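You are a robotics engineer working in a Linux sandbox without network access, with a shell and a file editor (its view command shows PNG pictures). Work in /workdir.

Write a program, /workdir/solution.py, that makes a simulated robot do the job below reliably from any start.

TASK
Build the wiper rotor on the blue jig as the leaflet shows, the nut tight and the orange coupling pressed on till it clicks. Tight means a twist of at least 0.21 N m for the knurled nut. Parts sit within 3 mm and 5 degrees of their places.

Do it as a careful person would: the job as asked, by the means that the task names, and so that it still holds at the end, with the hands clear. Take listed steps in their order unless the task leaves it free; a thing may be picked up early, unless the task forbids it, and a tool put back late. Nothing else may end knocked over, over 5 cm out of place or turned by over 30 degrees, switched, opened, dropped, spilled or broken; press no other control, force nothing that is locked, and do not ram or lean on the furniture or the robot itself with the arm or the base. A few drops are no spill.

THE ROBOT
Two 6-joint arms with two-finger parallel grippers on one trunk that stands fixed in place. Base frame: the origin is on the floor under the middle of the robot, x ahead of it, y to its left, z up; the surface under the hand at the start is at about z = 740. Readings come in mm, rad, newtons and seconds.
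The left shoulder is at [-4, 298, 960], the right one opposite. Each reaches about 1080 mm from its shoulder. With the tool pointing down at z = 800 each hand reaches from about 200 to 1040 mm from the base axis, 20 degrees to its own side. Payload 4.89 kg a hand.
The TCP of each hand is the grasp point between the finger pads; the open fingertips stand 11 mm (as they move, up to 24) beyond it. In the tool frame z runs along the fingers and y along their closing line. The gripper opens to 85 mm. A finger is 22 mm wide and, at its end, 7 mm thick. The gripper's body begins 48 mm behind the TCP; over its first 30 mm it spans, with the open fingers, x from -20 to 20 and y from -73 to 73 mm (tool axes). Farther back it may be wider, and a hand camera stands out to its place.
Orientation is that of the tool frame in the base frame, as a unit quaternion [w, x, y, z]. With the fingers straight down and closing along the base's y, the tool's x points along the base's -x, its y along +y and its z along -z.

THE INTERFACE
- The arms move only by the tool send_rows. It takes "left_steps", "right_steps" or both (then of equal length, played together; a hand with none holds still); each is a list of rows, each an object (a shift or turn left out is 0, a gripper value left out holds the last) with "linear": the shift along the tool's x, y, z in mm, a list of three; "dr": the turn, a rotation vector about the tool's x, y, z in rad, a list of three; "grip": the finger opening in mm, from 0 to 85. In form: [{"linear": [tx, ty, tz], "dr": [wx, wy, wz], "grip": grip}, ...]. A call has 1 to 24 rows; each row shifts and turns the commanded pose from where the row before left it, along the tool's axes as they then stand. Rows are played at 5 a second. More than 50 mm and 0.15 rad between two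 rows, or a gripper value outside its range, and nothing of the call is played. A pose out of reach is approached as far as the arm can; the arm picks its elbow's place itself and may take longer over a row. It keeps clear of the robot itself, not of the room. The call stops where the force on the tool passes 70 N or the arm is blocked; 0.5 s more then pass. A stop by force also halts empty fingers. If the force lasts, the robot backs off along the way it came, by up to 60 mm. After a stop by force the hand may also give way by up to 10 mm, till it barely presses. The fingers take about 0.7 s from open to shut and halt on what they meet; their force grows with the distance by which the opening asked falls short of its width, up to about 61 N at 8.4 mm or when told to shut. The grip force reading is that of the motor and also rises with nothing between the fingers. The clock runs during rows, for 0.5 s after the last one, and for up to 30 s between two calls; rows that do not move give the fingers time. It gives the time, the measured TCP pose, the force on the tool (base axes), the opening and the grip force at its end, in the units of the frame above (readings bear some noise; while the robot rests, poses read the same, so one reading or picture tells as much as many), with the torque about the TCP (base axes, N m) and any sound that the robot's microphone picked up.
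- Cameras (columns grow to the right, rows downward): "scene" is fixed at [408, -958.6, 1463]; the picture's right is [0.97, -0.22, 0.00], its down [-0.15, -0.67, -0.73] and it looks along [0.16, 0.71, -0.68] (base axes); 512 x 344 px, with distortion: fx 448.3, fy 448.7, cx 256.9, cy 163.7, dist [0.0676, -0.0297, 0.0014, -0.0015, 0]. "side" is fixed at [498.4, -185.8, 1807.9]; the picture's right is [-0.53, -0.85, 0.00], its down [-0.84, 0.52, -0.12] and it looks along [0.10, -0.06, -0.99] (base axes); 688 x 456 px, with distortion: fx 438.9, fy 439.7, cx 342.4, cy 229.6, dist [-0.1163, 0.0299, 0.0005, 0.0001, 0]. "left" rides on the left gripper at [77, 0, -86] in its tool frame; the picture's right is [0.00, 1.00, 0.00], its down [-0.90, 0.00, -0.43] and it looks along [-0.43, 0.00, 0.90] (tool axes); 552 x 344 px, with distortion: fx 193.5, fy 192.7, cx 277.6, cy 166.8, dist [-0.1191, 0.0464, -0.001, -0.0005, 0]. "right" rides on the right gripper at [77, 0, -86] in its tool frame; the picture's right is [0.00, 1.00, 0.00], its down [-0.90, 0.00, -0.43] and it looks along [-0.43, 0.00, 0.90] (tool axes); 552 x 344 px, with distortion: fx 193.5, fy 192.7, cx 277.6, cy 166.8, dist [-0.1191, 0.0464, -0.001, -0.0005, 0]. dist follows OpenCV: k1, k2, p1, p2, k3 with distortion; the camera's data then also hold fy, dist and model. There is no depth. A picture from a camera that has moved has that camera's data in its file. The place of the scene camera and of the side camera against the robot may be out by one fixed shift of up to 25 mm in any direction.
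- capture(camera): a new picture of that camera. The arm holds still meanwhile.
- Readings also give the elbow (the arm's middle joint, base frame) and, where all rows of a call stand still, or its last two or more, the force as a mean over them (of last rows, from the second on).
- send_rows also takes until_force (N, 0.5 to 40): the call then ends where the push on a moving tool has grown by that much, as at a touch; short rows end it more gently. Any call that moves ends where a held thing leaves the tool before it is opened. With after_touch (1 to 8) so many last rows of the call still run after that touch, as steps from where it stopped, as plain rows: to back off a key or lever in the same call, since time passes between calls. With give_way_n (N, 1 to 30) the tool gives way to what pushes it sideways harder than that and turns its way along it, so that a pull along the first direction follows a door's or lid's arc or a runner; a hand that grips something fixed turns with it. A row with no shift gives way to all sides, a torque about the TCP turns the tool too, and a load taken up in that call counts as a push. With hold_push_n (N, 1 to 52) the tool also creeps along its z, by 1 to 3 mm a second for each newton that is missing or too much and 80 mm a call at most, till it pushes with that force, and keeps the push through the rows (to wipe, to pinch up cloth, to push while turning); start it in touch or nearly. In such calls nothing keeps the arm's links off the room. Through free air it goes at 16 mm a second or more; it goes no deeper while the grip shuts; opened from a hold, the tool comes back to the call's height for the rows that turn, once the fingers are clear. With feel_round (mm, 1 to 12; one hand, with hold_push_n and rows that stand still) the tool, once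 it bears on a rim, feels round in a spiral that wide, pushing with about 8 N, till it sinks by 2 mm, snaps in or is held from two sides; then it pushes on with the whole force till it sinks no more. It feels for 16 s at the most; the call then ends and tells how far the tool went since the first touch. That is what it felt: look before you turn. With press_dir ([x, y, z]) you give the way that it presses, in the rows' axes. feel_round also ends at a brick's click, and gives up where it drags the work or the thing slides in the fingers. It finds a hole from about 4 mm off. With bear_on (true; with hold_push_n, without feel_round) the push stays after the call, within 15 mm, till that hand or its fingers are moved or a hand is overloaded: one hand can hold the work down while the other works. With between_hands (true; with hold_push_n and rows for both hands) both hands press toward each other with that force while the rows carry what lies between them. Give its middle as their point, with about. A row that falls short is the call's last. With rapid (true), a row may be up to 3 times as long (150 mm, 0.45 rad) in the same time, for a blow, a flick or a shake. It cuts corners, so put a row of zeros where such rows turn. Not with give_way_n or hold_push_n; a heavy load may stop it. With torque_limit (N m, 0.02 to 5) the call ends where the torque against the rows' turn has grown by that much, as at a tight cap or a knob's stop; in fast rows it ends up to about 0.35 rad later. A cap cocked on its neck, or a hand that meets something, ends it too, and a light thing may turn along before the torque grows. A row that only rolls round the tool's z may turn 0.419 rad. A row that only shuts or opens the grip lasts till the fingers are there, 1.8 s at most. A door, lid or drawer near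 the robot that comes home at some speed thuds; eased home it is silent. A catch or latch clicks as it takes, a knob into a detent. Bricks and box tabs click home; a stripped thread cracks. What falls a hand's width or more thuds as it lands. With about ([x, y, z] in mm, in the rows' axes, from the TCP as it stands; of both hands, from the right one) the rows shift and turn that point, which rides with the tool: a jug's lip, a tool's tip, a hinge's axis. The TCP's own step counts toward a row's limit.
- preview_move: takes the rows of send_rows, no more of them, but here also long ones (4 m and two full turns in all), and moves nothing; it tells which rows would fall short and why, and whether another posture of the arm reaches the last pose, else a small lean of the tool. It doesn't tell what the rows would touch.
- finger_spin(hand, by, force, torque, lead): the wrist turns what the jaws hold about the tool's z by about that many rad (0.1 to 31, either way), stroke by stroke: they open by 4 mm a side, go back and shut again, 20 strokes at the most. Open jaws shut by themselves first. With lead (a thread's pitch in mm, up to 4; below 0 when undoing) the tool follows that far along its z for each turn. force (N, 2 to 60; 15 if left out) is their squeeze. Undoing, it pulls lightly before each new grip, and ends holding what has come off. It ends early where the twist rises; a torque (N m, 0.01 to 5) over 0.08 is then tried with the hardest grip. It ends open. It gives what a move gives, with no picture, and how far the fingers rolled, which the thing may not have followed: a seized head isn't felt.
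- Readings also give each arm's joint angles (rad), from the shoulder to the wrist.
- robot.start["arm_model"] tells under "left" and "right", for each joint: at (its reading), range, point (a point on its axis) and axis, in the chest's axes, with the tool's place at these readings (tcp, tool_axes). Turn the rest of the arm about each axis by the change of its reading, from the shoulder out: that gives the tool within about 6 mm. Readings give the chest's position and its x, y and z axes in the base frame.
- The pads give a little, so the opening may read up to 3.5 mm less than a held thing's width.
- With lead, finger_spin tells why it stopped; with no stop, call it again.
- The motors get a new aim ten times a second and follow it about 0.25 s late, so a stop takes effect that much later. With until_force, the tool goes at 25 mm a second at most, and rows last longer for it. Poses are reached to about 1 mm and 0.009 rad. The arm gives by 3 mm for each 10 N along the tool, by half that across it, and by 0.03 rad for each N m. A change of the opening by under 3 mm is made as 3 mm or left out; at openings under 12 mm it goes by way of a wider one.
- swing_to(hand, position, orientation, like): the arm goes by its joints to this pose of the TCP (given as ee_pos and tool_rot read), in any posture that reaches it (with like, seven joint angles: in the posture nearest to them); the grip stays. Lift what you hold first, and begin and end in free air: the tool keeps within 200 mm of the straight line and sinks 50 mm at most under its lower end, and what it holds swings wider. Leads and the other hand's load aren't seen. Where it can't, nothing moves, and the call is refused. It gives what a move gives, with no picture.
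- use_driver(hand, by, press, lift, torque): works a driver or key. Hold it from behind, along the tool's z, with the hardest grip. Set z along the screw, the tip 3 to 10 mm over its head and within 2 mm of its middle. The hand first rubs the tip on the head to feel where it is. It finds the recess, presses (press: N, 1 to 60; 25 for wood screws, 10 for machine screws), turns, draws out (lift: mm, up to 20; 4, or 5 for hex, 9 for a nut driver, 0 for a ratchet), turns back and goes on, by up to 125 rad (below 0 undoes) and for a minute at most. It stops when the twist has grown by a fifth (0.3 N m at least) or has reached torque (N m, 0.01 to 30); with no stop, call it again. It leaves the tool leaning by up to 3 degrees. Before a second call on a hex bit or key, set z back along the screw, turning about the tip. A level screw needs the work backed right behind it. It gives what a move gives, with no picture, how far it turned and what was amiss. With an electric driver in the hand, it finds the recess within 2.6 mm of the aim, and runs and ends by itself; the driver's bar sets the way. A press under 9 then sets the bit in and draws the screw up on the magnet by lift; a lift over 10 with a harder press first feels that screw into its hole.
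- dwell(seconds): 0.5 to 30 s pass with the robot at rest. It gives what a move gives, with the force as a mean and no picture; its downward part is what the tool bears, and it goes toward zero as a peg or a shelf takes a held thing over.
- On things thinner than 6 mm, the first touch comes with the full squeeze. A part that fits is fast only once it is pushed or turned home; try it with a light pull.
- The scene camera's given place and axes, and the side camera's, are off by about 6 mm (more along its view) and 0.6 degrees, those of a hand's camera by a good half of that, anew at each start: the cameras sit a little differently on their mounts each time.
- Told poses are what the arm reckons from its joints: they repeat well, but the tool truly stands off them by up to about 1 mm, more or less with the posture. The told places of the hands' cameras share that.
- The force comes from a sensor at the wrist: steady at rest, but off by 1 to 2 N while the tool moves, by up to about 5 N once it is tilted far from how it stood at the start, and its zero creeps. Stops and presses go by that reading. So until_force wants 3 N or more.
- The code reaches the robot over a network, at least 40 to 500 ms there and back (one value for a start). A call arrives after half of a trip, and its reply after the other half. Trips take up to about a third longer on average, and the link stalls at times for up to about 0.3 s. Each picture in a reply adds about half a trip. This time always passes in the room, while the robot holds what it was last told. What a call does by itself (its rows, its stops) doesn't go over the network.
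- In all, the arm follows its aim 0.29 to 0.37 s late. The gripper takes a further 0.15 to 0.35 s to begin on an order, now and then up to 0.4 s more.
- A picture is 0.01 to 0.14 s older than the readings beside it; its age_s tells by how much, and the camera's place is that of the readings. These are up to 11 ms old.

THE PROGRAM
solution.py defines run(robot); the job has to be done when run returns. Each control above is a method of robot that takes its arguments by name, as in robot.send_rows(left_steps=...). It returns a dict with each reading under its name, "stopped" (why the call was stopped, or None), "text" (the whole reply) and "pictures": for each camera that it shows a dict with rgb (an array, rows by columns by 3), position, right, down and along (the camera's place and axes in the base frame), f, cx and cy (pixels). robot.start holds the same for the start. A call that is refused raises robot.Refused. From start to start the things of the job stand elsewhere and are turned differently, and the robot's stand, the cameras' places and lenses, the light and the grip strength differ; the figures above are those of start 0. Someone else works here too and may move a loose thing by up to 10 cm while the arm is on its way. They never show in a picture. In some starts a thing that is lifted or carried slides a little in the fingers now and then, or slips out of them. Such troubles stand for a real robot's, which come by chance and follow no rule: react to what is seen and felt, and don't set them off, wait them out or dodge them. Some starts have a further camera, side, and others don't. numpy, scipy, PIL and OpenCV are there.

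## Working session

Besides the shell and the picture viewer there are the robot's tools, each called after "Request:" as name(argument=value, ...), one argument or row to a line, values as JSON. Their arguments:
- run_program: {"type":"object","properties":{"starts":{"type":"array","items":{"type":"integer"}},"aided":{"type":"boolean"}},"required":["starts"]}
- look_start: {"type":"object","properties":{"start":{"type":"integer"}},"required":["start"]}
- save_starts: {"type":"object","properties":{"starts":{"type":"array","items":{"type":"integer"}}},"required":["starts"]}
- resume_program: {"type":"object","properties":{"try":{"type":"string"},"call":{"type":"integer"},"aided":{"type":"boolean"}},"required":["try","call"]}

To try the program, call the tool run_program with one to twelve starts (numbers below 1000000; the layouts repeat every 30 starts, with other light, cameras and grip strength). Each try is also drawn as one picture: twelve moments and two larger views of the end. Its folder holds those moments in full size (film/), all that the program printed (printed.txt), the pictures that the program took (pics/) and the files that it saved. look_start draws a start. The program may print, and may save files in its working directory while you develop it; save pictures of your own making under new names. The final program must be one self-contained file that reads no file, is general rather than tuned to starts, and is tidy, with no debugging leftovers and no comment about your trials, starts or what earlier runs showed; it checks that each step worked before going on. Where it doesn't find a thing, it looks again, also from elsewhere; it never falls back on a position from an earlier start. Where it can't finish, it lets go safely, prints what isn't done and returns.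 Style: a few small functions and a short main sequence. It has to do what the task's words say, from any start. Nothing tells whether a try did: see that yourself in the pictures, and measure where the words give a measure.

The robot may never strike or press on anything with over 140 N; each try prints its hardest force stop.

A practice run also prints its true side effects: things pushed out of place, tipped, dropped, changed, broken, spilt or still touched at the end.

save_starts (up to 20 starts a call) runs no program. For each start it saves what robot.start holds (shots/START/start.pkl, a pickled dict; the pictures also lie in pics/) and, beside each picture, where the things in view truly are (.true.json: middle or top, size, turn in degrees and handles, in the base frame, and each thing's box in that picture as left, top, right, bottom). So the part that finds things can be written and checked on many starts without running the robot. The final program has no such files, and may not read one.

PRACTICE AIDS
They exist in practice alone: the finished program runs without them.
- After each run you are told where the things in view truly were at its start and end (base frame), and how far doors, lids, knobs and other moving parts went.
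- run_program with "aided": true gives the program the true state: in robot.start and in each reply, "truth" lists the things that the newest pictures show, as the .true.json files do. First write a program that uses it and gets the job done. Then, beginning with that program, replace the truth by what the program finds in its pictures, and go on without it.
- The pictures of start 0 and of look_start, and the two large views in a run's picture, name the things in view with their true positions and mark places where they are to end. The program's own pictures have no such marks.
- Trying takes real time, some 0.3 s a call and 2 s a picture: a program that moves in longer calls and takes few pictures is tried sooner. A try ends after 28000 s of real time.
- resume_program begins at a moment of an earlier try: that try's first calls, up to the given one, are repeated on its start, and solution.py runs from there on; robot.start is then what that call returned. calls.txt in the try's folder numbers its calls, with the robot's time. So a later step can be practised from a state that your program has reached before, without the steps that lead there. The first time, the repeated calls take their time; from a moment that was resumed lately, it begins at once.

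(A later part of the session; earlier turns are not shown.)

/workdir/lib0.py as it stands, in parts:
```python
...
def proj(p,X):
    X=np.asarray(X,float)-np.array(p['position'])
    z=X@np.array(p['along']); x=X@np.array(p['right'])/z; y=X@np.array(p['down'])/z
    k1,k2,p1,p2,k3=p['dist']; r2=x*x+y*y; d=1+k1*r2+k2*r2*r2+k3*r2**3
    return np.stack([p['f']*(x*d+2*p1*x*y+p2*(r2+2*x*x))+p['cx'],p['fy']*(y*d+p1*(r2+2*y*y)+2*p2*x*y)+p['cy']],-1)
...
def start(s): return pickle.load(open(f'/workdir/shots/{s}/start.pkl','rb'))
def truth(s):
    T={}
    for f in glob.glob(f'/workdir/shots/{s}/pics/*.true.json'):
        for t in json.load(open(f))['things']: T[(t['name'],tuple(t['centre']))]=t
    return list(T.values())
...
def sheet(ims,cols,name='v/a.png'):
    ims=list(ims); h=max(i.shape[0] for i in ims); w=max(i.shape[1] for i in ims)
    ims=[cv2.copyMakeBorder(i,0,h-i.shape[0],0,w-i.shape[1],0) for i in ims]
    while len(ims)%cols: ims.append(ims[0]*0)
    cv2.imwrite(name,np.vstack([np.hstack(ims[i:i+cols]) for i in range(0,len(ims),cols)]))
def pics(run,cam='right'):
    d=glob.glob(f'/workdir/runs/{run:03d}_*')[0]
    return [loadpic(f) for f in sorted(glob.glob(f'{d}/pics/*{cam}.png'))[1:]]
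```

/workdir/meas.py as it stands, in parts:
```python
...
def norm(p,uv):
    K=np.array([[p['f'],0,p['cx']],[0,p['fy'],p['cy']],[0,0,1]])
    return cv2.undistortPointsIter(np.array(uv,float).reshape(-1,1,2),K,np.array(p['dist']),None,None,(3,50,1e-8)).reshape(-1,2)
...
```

```bash
cd /workdir; python3 - <<'E'
from lib0 import *
ims=[]
for p in pics(13,'left')[:2]:
    res=.4; Z,U=np.meshgrid(np.arange(330,-40,-res),np.arange(-170,170,res),indexing='ij')
    uv=proj(p,np.stack([520-U,-200+0*U,1060+Z],-1)).astype(np.float32)
    im=cv2.remap(p['rgb'],uv[...,0],uv[...,1],cv2.INTER_CUBIC)[...,::-1]; im=(255*(im/255)**.6).astype(np.uint8).copy()
    for z in range(-40,330,20): y=int((330-z)/res); im[y:y+1,::6]=(0,0,255); cv2.putText(im,str(z),(0,y),0,.4,(0,0,255))
    for u in range(-160,170,20): x=int((u+170)/res); im[::6,x]=(0,0,255); cv2.putText(im,str(u),(x,12),0,.4,(0,0,255))
    ims.append(im)
sheet(ims,2)
E
```

```text
(no output)
```

View /workdir/v/a.png

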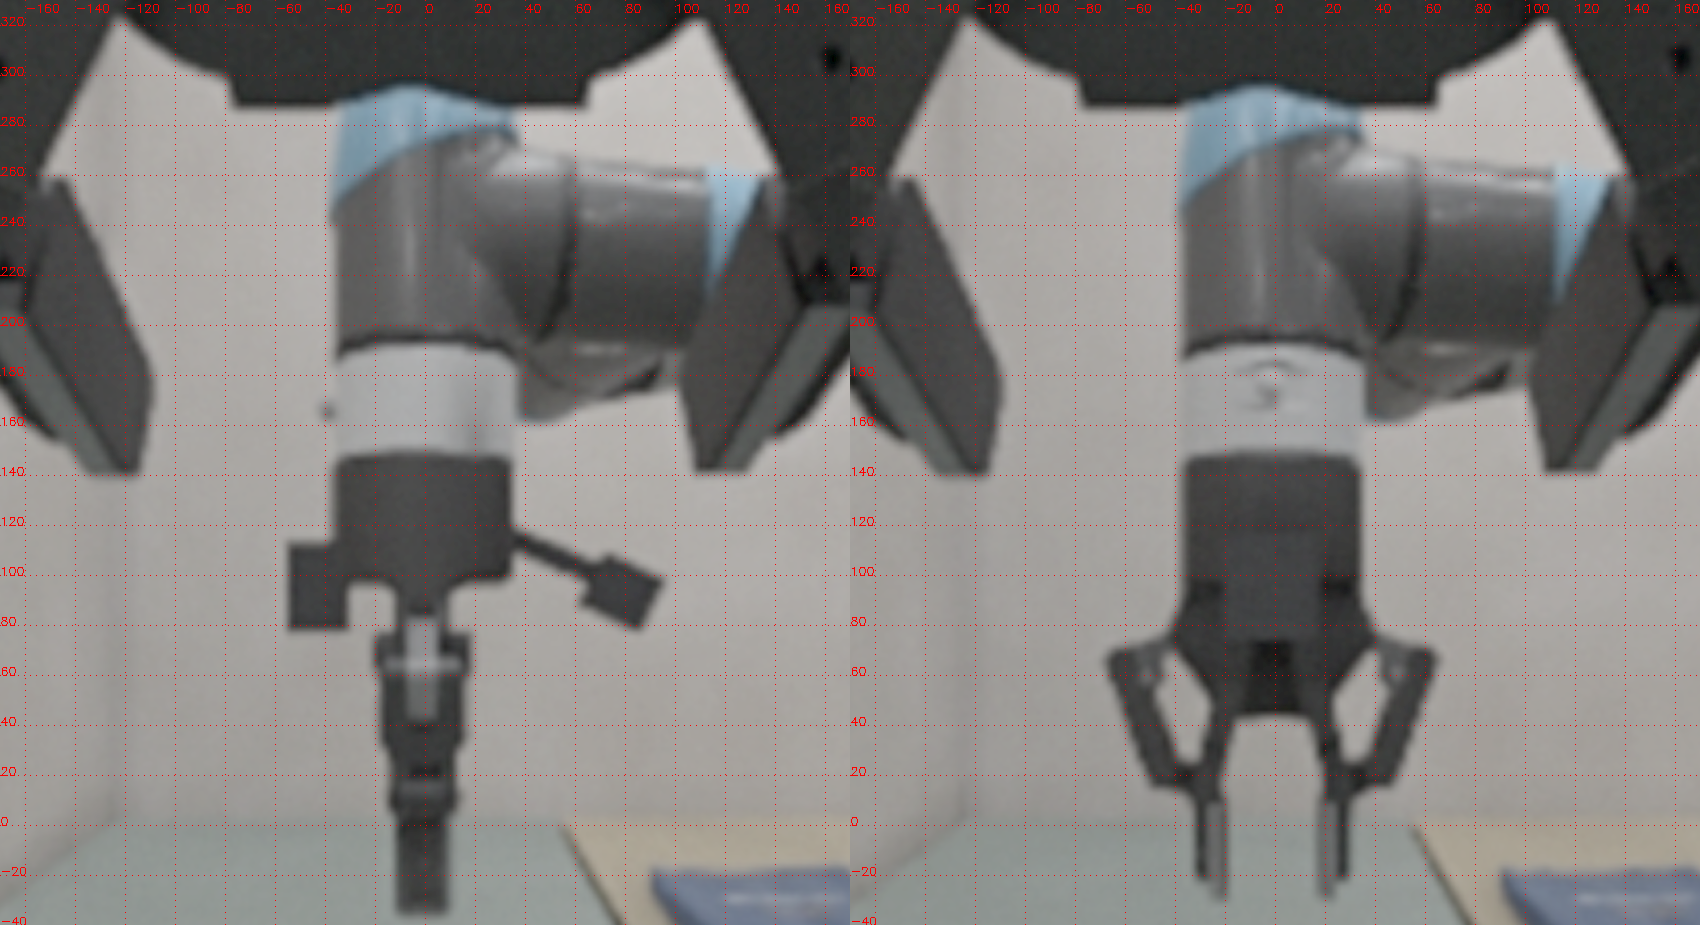

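```bash
cd /workdir
python3 - <<'E'
from lib0 import *
A=[];S=[]
for s in range(30):
    T=truth(s); r=np.mean([t['centre'] for t in T if 'rod' in t['name']],0)-[140,0,0]
    A+=[t['centre'][:2]-r[:2] for t in T if 'roller' in t['name'] or 'bush' in t['name']]
    S+=[t['centre'][:2]-r[:2] for t in T if 'shaft' in t['name']]
    B=np.array([t['centre'][:2] for t in T if 'roller' in t['name'] or 'bush' in t['name']]); D=np.linalg.norm(B[:,None]-B,axis=2)+999*np.eye(len(B)); print(round(D.min()),end=' ')
A=np.array(A); print(A.min(0),A.max(0),np.min(S,0),np.max(S,0),np.sort(np.linalg.norm(A,axis=1))[[0,5,10,20,40,60]])
print(A[A[:,0]>140].astype(int).tolist())
E
mkdir -p src; cat > src/1_arm.py <<'E'
"""Builds the wiper rotor on the blue jig.  Lengths are mm in the base frame, angles degrees."""
from dataclasses import dataclass

import cv2
import numpy as np
from scipy.ndimage import gaussian_filter1d
from scipy.optimize import least_squares
from scipy.spatial.transform import Rotation

TABLE = 740.0
JIG_TOP = TABLE + 10
TRAVEL = TABLE + 245            # TCP height at which a held small part clears the rotor
CAMERA = np.array([77.0, 0.0, -86.0])
UP = np.array([0.0, 0.0, 1.0])


class Trouble(Exception):
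    """A step did not work as it should."""


def heading(angle):
    return np.stack([np.cos(np.radians(angle)), np.sin(np.radians(angle))], axis=-1)


def at(xy, z):
    return np.array([xy[0], xy[1], z], float)


def about_z(angle):
    return Rotation.from_euler("z", angle, degrees=True).as_matrix()


def tool_axes(yaw, tilt=0.0):
    """Fingers down with the camera looking toward `yaw`; `tilt` leans the fingers that way too."""
    return about_z(yaw) @ Rotation.from_euler("y", 180 - tilt, degrees=True).as_matrix()


# ---------------------------------------------------------------- arms

class Arm:
    def __init__(self, robot, side):
        self.robot, self.side = robot, side
        self.base = np.array(robot.start["arm_model"][side]["point"][0]) + robot.start["chest position"]
        self.mount = np.zeros(6)    # correction of the camera's told pose
        self.read(robot.start)

    def read(self, reply):
        w, x, y, z = reply[self.side + "_tool_rot"]
        self.reply = reply
        self.pos = self.aim = np.array(reply[self.side + "_ee_pos"], float)
        self.axes = self.aim_axes = Rotation.from_quat([x, y, z, w]).as_matrix()
        self.width = reply[self.side + "_grip_width"]
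        self.force = np.array(reply[self.side + "_ft_force"], float)
        yaw = np.degrees(np.arctan2(-self.axes[0, 1], self.axes[1, 1]))
        self.yaw = self.unwound(self.pos, yaw)
        self.tilt = np.degrees(np.arctan2(self.axes[:2, 2] @ heading(yaw), -self.axes[2, 2]))
        return reply

    def bearing(self, pos):
        """Direction of the arm's plane when the wrist is over `pos`."""
        d = np.asarray(pos)[:2] - self.base[:2]
        offset = np.arcsin(min(134 / np.hypot(*d), 1)) * (1 if self.side == "left" else -1)
        return np.degrees(np.arctan2(d[1], d[0]) + offset)

    def unwound(self, pos, yaw):
        """The turn of `yaw` that lies within the wrist's range at `pos`."""
        bearing = self.bearing(pos)
        return bearing + (yaw - bearing + 180) % 360 - 180

    def reaches(self, pos, yaw, tilt=0.0):
        fingers = tool_axes(yaw, tilt)[:, 2]
        wrist = pos - 242 * fingers
        bearing = self.bearing(wrist)
        lean = np.arctan2(fingers[:2] @ heading(bearing), -fingers[2])
        out = (wrist - self.base)[:2] @ heading(bearing) - 100 * np.cos(lean)
        stretch = np.hypot(out, wrist[2] - self.base[2] - 100 * np.sin(lean))
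        return 190 < stretch < 803 and abs((yaw - bearing + 180) % 360 - 180) < 160

    def send(self, rows, **options):
        return self.read(self.robot.send_rows(**{self.side + "_steps": rows}, **options))

    def rows_to(self, pos, yaw, tilt, step):
        turn = abs(yaw - self.yaw) + abs(tilt - self.tilt)
        count = int(max(np.linalg.norm(pos - self.aim) / step, turn / 7.5)) + 1
        rows, axes = [], self.aim_axes
        for s in np.arange(1, count + 1) / count:
            then = tool_axes(self.yaw + s * (yaw - self.yaw), self.tilt + s * (tilt - self.tilt))
            rows.append({"linear": (axes.T @ (pos - self.aim) / count).tolist(),
                         "dr": Rotation.from_matrix(axes.T @ then).as_rotvec().tolist()})
            axes = then
        return rows

    def move(self, pos, yaw=None, tilt=None, step=45.0, **options):
        """Goes straight to a pose; returns why the move was stopped, or None."""
        pos = np.asarray(pos, float)
        yaw = self.yaw if yaw is None else self.unwound(pos, yaw)
        tilt = self.tilt if tilt is None else tilt
        rows = self.rows_to(pos, yaw, tilt, step)
        for first in range(0, len(rows), 24):
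            if self.send(rows[first:first + 24], **options)["stopped"]:
                return self.reply["stopped"]
        if np.linalg.norm(self.pos - pos) < 3:
            lag = Rotation.from_matrix(self.axes.T @ tool_axes(yaw, tilt)).as_rotvec()
            self.aim = (self.pos + pos) / 2
            self.aim_axes = self.axes @ Rotation.from_rotvec(lag / 2).as_matrix()
            self.yaw, self.tilt = yaw, tilt
        return None

    def go(self, pos, yaw=None, tilt=None, step=45.0):
        """A move through free air."""
        why = self.move(pos, yaw, tilt, step)
        if why or np.linalg.norm(self.pos - pos) > 6:
            raise Trouble(why or "the hand did not get to its place")

    def rise(self, z=TRAVEL):
        if self.pos[2] < z - 2:
            self.go(at(self.aim, z))

    def travel(self, pos, yaw, tilt=0.0, height=TRAVEL):
        """Up, across and down to a pose."""
        self.rise(height)
        self.go(at(pos, max(height, pos[2])), yaw, tilt)
        if pos[2] < height:
            self.go(pos, yaw, tilt)

    def feel(self, pos, force=6.0):
        """Moves slowly toward `pos`; tells whether something was touched on the way."""
        return self.move(pos, step=4.5, until_force=force) is not None

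    def grip(self, width):
        kept = self.aim, self.aim_axes, self.yaw, self.tilt
        self.send([{"grip": float(width)}, {}, {}])
        self.aim, self.aim_axes, self.yaw, self.tilt = kept

    def look(self):
        return View(self.robot.capture(camera=self.side)["pictures"][self.side], self.mount)

    def look_from(self, eye, yaw, tilt=0.0):
        """Takes a picture with the camera at `eye`, or as near to it as the arm reaches."""
        pos = eye - tool_axes(yaw, tilt) @ CAMERA
        inward = at(self.base - pos, 0)
        for _ in range(40):
            if self.reaches(pos, yaw, tilt):
                break
            pos = pos + inward * (0.015 if np.linalg.norm(inward) > 500 else -0.03)
        self.rise()
        self.go(pos, yaw, tilt)
        return self.look()
E
cat > src/2_view.py <<'E'


# ---------------------------------------------------------------- pictures

# Weights on (log brightness, log red/green, log blue/green), all taken against the table's colour.
WHITE = np.array([1.0, 0.0, 0.0])
BRASS = np.array([0.0, -0.7, -1.0])
ORANGE = np.array([0.0, 1.0, 0.5])
BLUE = np.array([0.0, -1.0, 1.0])
ANY = np.array([1.0, 3.0, 1.5])     # scales for an edge of unknown contrast


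class View:
    """A hand camera's picture with the camera's corrected pose."""

    def __init__(self, picture, mount):
        self.picture = picture
        told = np.column_stack([picture["right"], picture["down"], picture["along"]])
        self.told_axes = Rotation.from_matrix(told).as_matrix()
        self.remount(mount)
        log = np.log(picture["rgb"].astype(np.float32) + 6)
        colour = np.dstack([log.mean(axis=2), log[..., 0] - log[..., 1], log[..., 2] - log[..., 1]])
        rows = len(colour)
        self.colour = colour - np.median(colour[rows // 8:rows // 2].reshape(-1, 3), axis=0)
        hand = (self.colour[..., 0] < -0.9).astype(np.uint8)
        hand[:int(0.56 * rows)] = 0
        hand = cv2.dilate(hand, np.ones((13, 13), np.uint8))
        self.masked = np.where(hand[..., None] > 0, np.float32(np.nan), self.colour)

    def remount(self, mount):
        self.eye = np.array(self.picture["position"]) + self.told_axes @ mount[:3]
        self.axes = self.told_axes @ Rotation.from_rotvec(np.radians(mount[3:])).as_matrix()

    def pixels(self, points):
        p = self.picture
        x, y, z = np.moveaxis(((points - self.eye) @ self.axes).astype(np.float32), -1, 0)
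        x, y = (np.clip(c / np.maximum(z, 1e-3), -3, 3) for c in (x, y))
        k1, k2, p1, p2, k3 = (float(k) for k in p["dist"])
        r2 = x * x + y * y
        radial = 1 + r2 * (k1 + r2 * (k2 + r2 * k3))
        return (p["f"] * (x * radial + 2 * p1 * x * y + p2 * (r2 + 2 * x * x)) + p["cx"],
                p["fy"] * (y * radial + p1 * (r2 + 2 * y * y) + 2 * p2 * x * y) + p["cy"])

    def sample(self, points, masked=True):
        """Colours seen at a 2-D array of points; NaN outside the picture and on the hand."""
        u, v = (c.astype(np.float32) for c in self.pixels(points))
        return cv2.remap(self.masked if masked else self.colour, u, v, cv2.INTER_CUBIC,
                         borderValue=(np.nan,) * 3)


class Plan:
    """The views' common top view of a level rectangle: what lies at height z is sharp in it."""

    def __init__(self, views, low, high, z, scale):
        self.low, self.scale = np.asarray(low, float), scale
        x, y = np.meshgrid(*(np.arange(a, b, scale) for a, b in zip(low, high)), indexing="ij")
        points = np.dstack([x, y, np.full_like(x, z)])
        layers = [view.sample(points) for view in views]
        for view, layer in zip(views, layers):
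            layer[np.hypot(x - view.eye[0], y - view.eye[1]) > 1.5 * (view.eye[2] - z)] = np.nan
        layers = np.sort(layers, axis=0)
        count = np.isfinite(layers).sum(axis=0, keepdims=True)
        middle = [np.take_along_axis(layers, np.maximum(count - k, 0) // 2, 0)[0] for k in (0, 1)]
        self.colour = (middle[0] + middle[1]) / 2

    def place(self, index):
        return self.low + self.scale * np.asarray(index)

    def blobs(self, tint, level):
        """Patches of one tint: (middle, area, long and short width, direction of the long one)."""
        mask = (np.nan_to_num(self.colour) @ tint > level).astype(np.uint8)
        mask = cv2.morphologyEx(mask, cv2.MORPH_CLOSE, np.ones((3, 3), np.uint8))
        found = []
        for outline in cv2.findContours(mask, cv2.RETR_EXTERNAL, cv2.CHAIN_APPROX_NONE)[0]:
            hull = cv2.convexHull(outline[:, 0, ::-1].copy())
            middle, sides, angle = cv2.minAreaRect(hull)
            sides = (np.array(sides) + 1) * self.scale
            found.append((self.place(middle), cv2.contourArea(hull) * self.scale ** 2,
                          sides.max(), sides.min(), angle + 90 * sides.argmax()))
        return found

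    def edge_field(self, tint):
        """Edge directions as complex numbers up to length 1; doubled angles where the sign is unknown."""
        image = cv2.GaussianBlur(self.colour, (5, 5), 1.0 / self.scale)
        slope = [-np.nan_to_num(np.gradient(image, self.scale, axis=k)) for k in (0, 1)]
        slope = slope[0] + 1j * slope[1]
        if tint is None:
            slope = slope * ANY
            return (slope ** 2).sum(axis=2) / ((abs(slope) ** 2).sum(axis=2) + 0.025 ** 2)
        slope = slope @ tint
        return slope / np.hypot(abs(slope), 0.03)

    def match(self, field, edges, yaw=0.0):
        """How well a set of edges fits at each place of the plan, from -1 to 1."""
        points, normals = edges.placed((0, 0), yaw)
        reach = int(abs(points[:, :2]).max() / self.scale) + 2
        kernel = np.zeros((2 * reach + 1,) * 2, complex)
        normals = (normals[:, 0] + 1j * normals[:, 1]) ** (2 if edges.tint is None else 1)
        np.add.at(kernel, tuple(np.round(points[:, :2] / self.scale).astype(int).T + reach), normals / len(points))
        return sum(cv2.filter2D(f(field).astype(np.float32), -1, f(kernel).astype(np.float32),
                                borderType=cv2.BORDER_CONSTANT) for f in (np.real, np.imag))

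    def peaks(self, score, level, apart):
        """Indices of the local maxima above `level`, best first."""
        size = 2 * int(apart / self.scale) + 1
        tops = np.argwhere((score >= cv2.dilate(score, np.ones((size, size), np.uint8))) & (score > level))
        return sorted(map(tuple, tops), key=lambda index: -score[index])


@dataclass
class Edges:
    """Level edges of a part about its axis, heights above its foot.  `tint` falls along the normals."""
    points: np.ndarray
    normals: np.ndarray
    tint: np.ndarray = None
    wall: float = 0.0       # where a wall of the same tint faces the camera, the edge lies this much lower

    def placed(self, xy, yaw, foot=0.0):
        turn = about_z(yaw)
        return self.points @ turn.T + at(xy, foot), self.normals @ turn.T

    def trace(self, view, xy, yaw, foot, span, masked=True):
        """Looks across each edge point for the edge: (points, normals, offsets, NaN where there is none)."""
        points, normals = self.placed(xy, yaw, foot)
        points[((view.eye - points) * normals).sum(axis=1) > 0, 2] -= self.wall
        pixel = np.linalg.norm(view.eye - points.mean(axis=0)) / view.picture["f"]
        steps = np.arange(-span - 2 * pixel, span + 2 * pixel, pixel / 8)
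        seen = view.sample(points[:, None] + normals[:, None] * steps[:, None], masked)
        shown = np.isfinite(seen).all(axis=(1, 2))
        slope = -8 * gaussian_filter1d(seen[shown], 5, axis=1, order=1)
        slope = np.linalg.norm(slope * ANY, axis=2) if self.tint is None else slope @ self.tint
        slope, steps = slope[:, 15:-15], steps[15:-15]
        best = slope.argmax(axis=1)
        clear = (best > 0) & (best < len(steps) - 1) & (slope.max(axis=1) > 0.025)
        return points[shown], normals[shown], np.where(clear, steps[best], np.nan)


def rim(radius, height, tint=None, wall=0.0, centres=((0, 0),)):
    """Circles; a negative radius stands for a hole's rim."""
    around = np.pad(heading(np.linspace(0, 360, int(np.clip(5 * abs(radius), 20, 120)), endpoint=False)), ((0, 0), (0, 1)))
    points = np.vstack([around * abs(radius) + at(centre, height) for centre in centres])
    return Edges(points, np.tile(around * np.sign(radius), (len(centres), 1)), tint, wall)


def star(height):
    """The outline that the shaft's foot and the top spider share."""
    sides = [((x, 11 * s), (0, s)) for x in np.arange(22, 48, 2.5) for s in (-1, 1)]
    end = [((48, 0) + 11 * n, n) for n in heading(np.arange(-90, 91, 15))]
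    hub = [(21 * n, n) for n in heading(np.arange(40, 81, 8))]
    arm = [(at(p, height), at(n, 0)) for p, n in sides + end + hub]
    return Edges(*(np.vstack([np.array(c) @ about_z(a).T for a in ARMS]) for c in zip(*arm)))


def fit(shape, views, xy, yaw=0.0, foot=TABLE, spans=(4, 2, 1.5), masked=True):
    """Pulls a shape onto the edges in the views: (xy, yaw, share of its edges that agree)."""
    xy, share = np.array(xy, float), 0.0
    for span in spans:
        traced = [edges.trace(view, xy, yaw, foot, span, masked) for view in views for edges in shape]
        points, normals, offsets = (np.concatenate(c) for c in zip(*traced))
        good = np.isfinite(offsets)
        if good.sum() < 12:
            return xy, yaw, 0.0
        arm, n = points[good, :2] - xy, normals[good, :2]
        effect = np.column_stack([n, np.radians(arm[:, 0] * n[:, 1] - arm[:, 1] * n[:, 0])])
        weights = np.ones(len(n))
        for _ in range(12):
            change = np.linalg.solve(effect.T * weights @ effect + 1e-3 * np.eye(3), effect.T * weights @ offsets[good])
            miss = offsets[good] - effect @ change
            weights = 1 / (1 + (miss / (0.25 * span)) ** 2)
        xy, yaw = xy + change[:2], yaw + change[2]
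        share = (abs(miss) < 0.8).sum() / max(len(offsets), sum(len(e.points) for e in shape) * 0.6)
    return xy, yaw, share


# ---------------------------------------------------------------- the parts

ARMS = (0, 120, 240)
SOCKETS = 48 * heading(ARMS)
JIG = [rim(82, 10, BLUE, wall=10), rim(5.2, 13, WHITE, centres=72 * heading((60, 180, 300)))]


@dataclass
class Kind:
    shape: list
    radius: float
    height: float
    width: float        # between the fingers
    hang: float         # from the TCP down to the part's foot


KINDS = {
    "shaft": Kind([star(8)], 60, 184, 11.6, 159),
    "rod": Kind([], 4, 134, 8, 132),
    "bush": Kind([rim(9, 12, BRASS, wall=12), rim(-4.6, 12, WHITE)], 9, 12, 17.8, 26.5),
    "roller": Kind([rim(12, 32, WHITE), rim(-4.6, 32, WHITE)], 12, 32, 23.7, 42),
    "spider": Kind([star(7.5), rim(-7, 18, WHITE), rim(-4.4, 7.5, centres=SOCKETS)], 60, 18, 30, 33.5),
    "disc": Kind([rim(49.4, 2), rim(-7, 13, WHITE)], 50, 13, 28, 29),
    "nut": Kind([rim(15.7, 12, BRASS, wall=12), rim(-7, 12, WHITE)], 16, 12, 32, 25.5),
    "coupling": Kind([rim(13, 19.5, ORANGE, wall=19.5)], 13, 27, 25.7, 29),
}
E
cat > src/3_find.py <<'E'


@dataclass(eq=False)
class Part:
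    name: str
    xy: np.ndarray
    yaw: float = 0.0
    score: float = 0.0


def find_jig(arm):
    """The jig's rough place, from the first of several viewpoints that shows it."""
    for eye in [(540, -250), (680, -250), (400, -250), (540, -550), (540, 0), (680, -550)]:
        view = arm.look_from(at(eye, TABLE + 420), 0)
        plan = Plan([view], (250, -900), (1150, 400), JIG_TOP - 3, 2.0)
        for xy, area, long, short, _ in plan.blobs(BLUE, 0.22):
            if 145 < short and long < 190 and area < 0.87 * long * short:
                return xy
    raise Trouble("the blue jig was not found")


def calibrate(arm, views, xy):
    """Fits the camera's mount and the jig's pose to views of the jig; returns the jig."""
    def misses(guess, sightings):
        found = [guess[:6] / (30, 30, 30, 3, 3, 3)]
        for view, rays, points, normals in sightings:
            view.remount(guess[:6])
            rays, turn = rays @ view.axes.T, about_z(guess[8])
            points, normals = points @ turn.T + at(guess[6:], 0), normals @ turn.T
            hits = view.eye + rays * ((points[:, 2] - view.eye[2]) / rays[:, 2])[:, None]
            found.append(((hits - points) * normals).sum(axis=1))
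        return np.concatenate(found)

    guess = np.concatenate([arm.mount, xy, [0.0]])
    for shape, span in [(JIG[:1], 14), (JIG[:1], 6), (JIG, 4), (JIG, 2.5), (JIG, 2)]:
        sightings, turn = [], about_z(guess[8])
        for view in views:
            view.remount(guess[:6])
            for edges in shape:
                points, normals, offsets = edges.trace(view, guess[6:8], guess[8], TABLE, span)
                good = np.isfinite(offsets)
                rays = (points + normals * offsets[:, None] - view.eye) @ view.axes
                sightings.append((view, rays[good], (points[good] - at(guess[6:], 0)) @ turn, normals[good] @ turn))
        result = least_squares(misses, guess, args=(sightings,), loss="soft_l1", f_scale=span / 8)
        guess = result.x
    if len(result.fun) < 200 or np.median(abs(result.fun)) > 0.8:
        raise Trouble("the camera could not be calibrated on the jig")
    arm.mount = guess[:6]
    for view in views:
        view.remount(arm.mount)
    return Part("jig", guess[6:8], guess[8], np.median(abs(result.fun)))


def find_large(views, low, high):
    """Shaft, spider and disc within a rectangle."""
    plan = Plan(views, low, high, TABLE + 8, 1.5)
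    field, yaws = plan.edge_field(None), np.arange(0, 120, 5)
    scores = np.array([plan.match(field, star(8), yaw) for yaw in yaws])
    found = []
    for index in plan.peaks(scores.max(axis=0), 0.3, 45)[:4]:
        xy, yaw, _ = fit(KINDS["shaft"].shape, views, plan.place(index), yaws[scores[:, *index].argmax()])
        bore = fit(KINDS["spider"].shape[1:2], views, xy, spans=(2,))[2]
        found.append(Part("spider" if bore > 0.5 else "shaft", xy, yaw, scores[:, *index].max()))
        found[-1].bore = bore
    plan = Plan(views, low, high, TABLE + 2, 1.5)
    score = plan.match(plan.edge_field(None), KINDS["disc"].shape[0])
    return found + [Part("disc", plan.place(index), 0, score[index]) for index in plan.peaks(score, 0.3, 45)[:2]]


def find_small(views, low, high, scale=1.5):
    """Rollers, bushes, the nut and the coupling within a rectangle."""
    plan = Plan(views, low, high, TABLE + 32, scale)
    field = plan.edge_field(WHITE)
    score = np.minimum(*(plan.match(field, edges) for edges in KINDS["roller"].shape))
    found = [Part("roller", plan.place(index), 0, score[index]) for index in plan.peaks(score, 0.4, 15)]
    plan = Plan(views, low, high, TABLE + 7, scale)
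    for xy, area, long, short, _ in plan.blobs(BRASS, 0.2):
        if 12 < short and long < 48:
            found.append(Part("nut" if short > 27 else "bush", xy, 0, (round(long), round(short))))
    for xy, area, long, short, _ in plan.blobs(ORANGE, 0.25):
        if 18 < short and long < 55:
            found.append(Part("coupling", xy, 0, (round(long), round(short))))
    return found
E
cat > src/9_dev.py <<'E'


def run(robot):
    left, arm = Arm(robot, "left"), Arm(robot, "right")
    left.travel(np.array([400, 480, 1100.0]), 0, height=1060)
    xy = find_jig(arm)
    views = [arm.look_from(at(xy - back * heading(yaw), TABLE + h), yaw, tilt) for yaw, back, h, tilt in
             [(0, 130, 340, 0), (-90, 20, 320, 0), (-140, 150, 320, 0), (0, 0, 320, 0), (90, 20, 320, 0), (150, 150, 320, 0), (90, 100, 450, 0)]]
    jig = calibrate(arm, views, xy)
    print(np.round(xy), jig, np.round(arm.mount, 2))
    for dy in range(240, -561, -115):
        arm.look_from(at(jig.xy + (-40 + 60 * (dy % 2 - .5), dy), TABLE + 350), 90)
E
cat > build.sh <<'E'
#!/bin/sh
cd /workdir; cat src/[1-8]_*.py ${1:-src/9_dev.py} > solution.py
E
chmod +x build.sh; ./build.sh; python3 - <<'E'
import sys; sys.path.insert(0,'/workdir')
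from solution import *
import lib0
np.set_printoptions(precision=2,suppress=True)
class A: mount=np.zeros(6)
P=lib0.pics(7)
for idx in [range(14),(0,1,2,8,9),(3,4,5,6,7),(0,1,2,8,9,10,11,12,13)]:
    A.mount=np.zeros(6); j=calibrate(A,[View(P[i],A.mount) for i in idx],np.array([570,-305.])); print(j,A.mount)
E
```

```text
68 63 51 66 60 52 42 57 49 49 40 59 43 43 52 43 52 59 47 44 52 49 70 60 55 57 54 57 56 56 [-263. -423.] [216. 178.] [-250.  -41.] [ -3. 363.] [ 92.02173656  94.33981132  95.75489544 104.54664031 112.07140581
 123.69316877]
[[146, -211], [142, -176], [196, -298], [216, -188], [162, -293], [147, -143], [172, -379], [148, -158], [144, -164], [188, -259], [142, -143], [149, -174], [164, -269], [180, -308], [147, -236], [148, -284]]
Part(name='jig', xy=array([ 575.26, -299.5 ]), yaw=np.float64(0.020577353715520847), score=np.float64(0.4935548443230006)) [ 0.93 -0.47 -6.95 -0.4   0.65  0.06]
Part(name='jig', xy=array([ 575.16, -299.63]), yaw=np.float64(-0.013283893449649704), score=np.float64(0.44502244252385076)) [ 1.91  0.57 -7.69 -0.28  0.47  0.06]
Part(name='jig', xy=array([ 575.29, -299.35]), yaw=np.float64(0.2607051916494718), score=np.float64(0.27749788132486386)) [ 1.66  0.17 -5.8  -0.23  0.54 -0.26]
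Part(name='jig', xy=array([ 575.17, -299.56]), yaw=np.float64(0.035344268491508964), score=np.float64(0.4548081432318676)) [ 1.3  -3.14 -8.46 -0.92  0.59  0.08]
```

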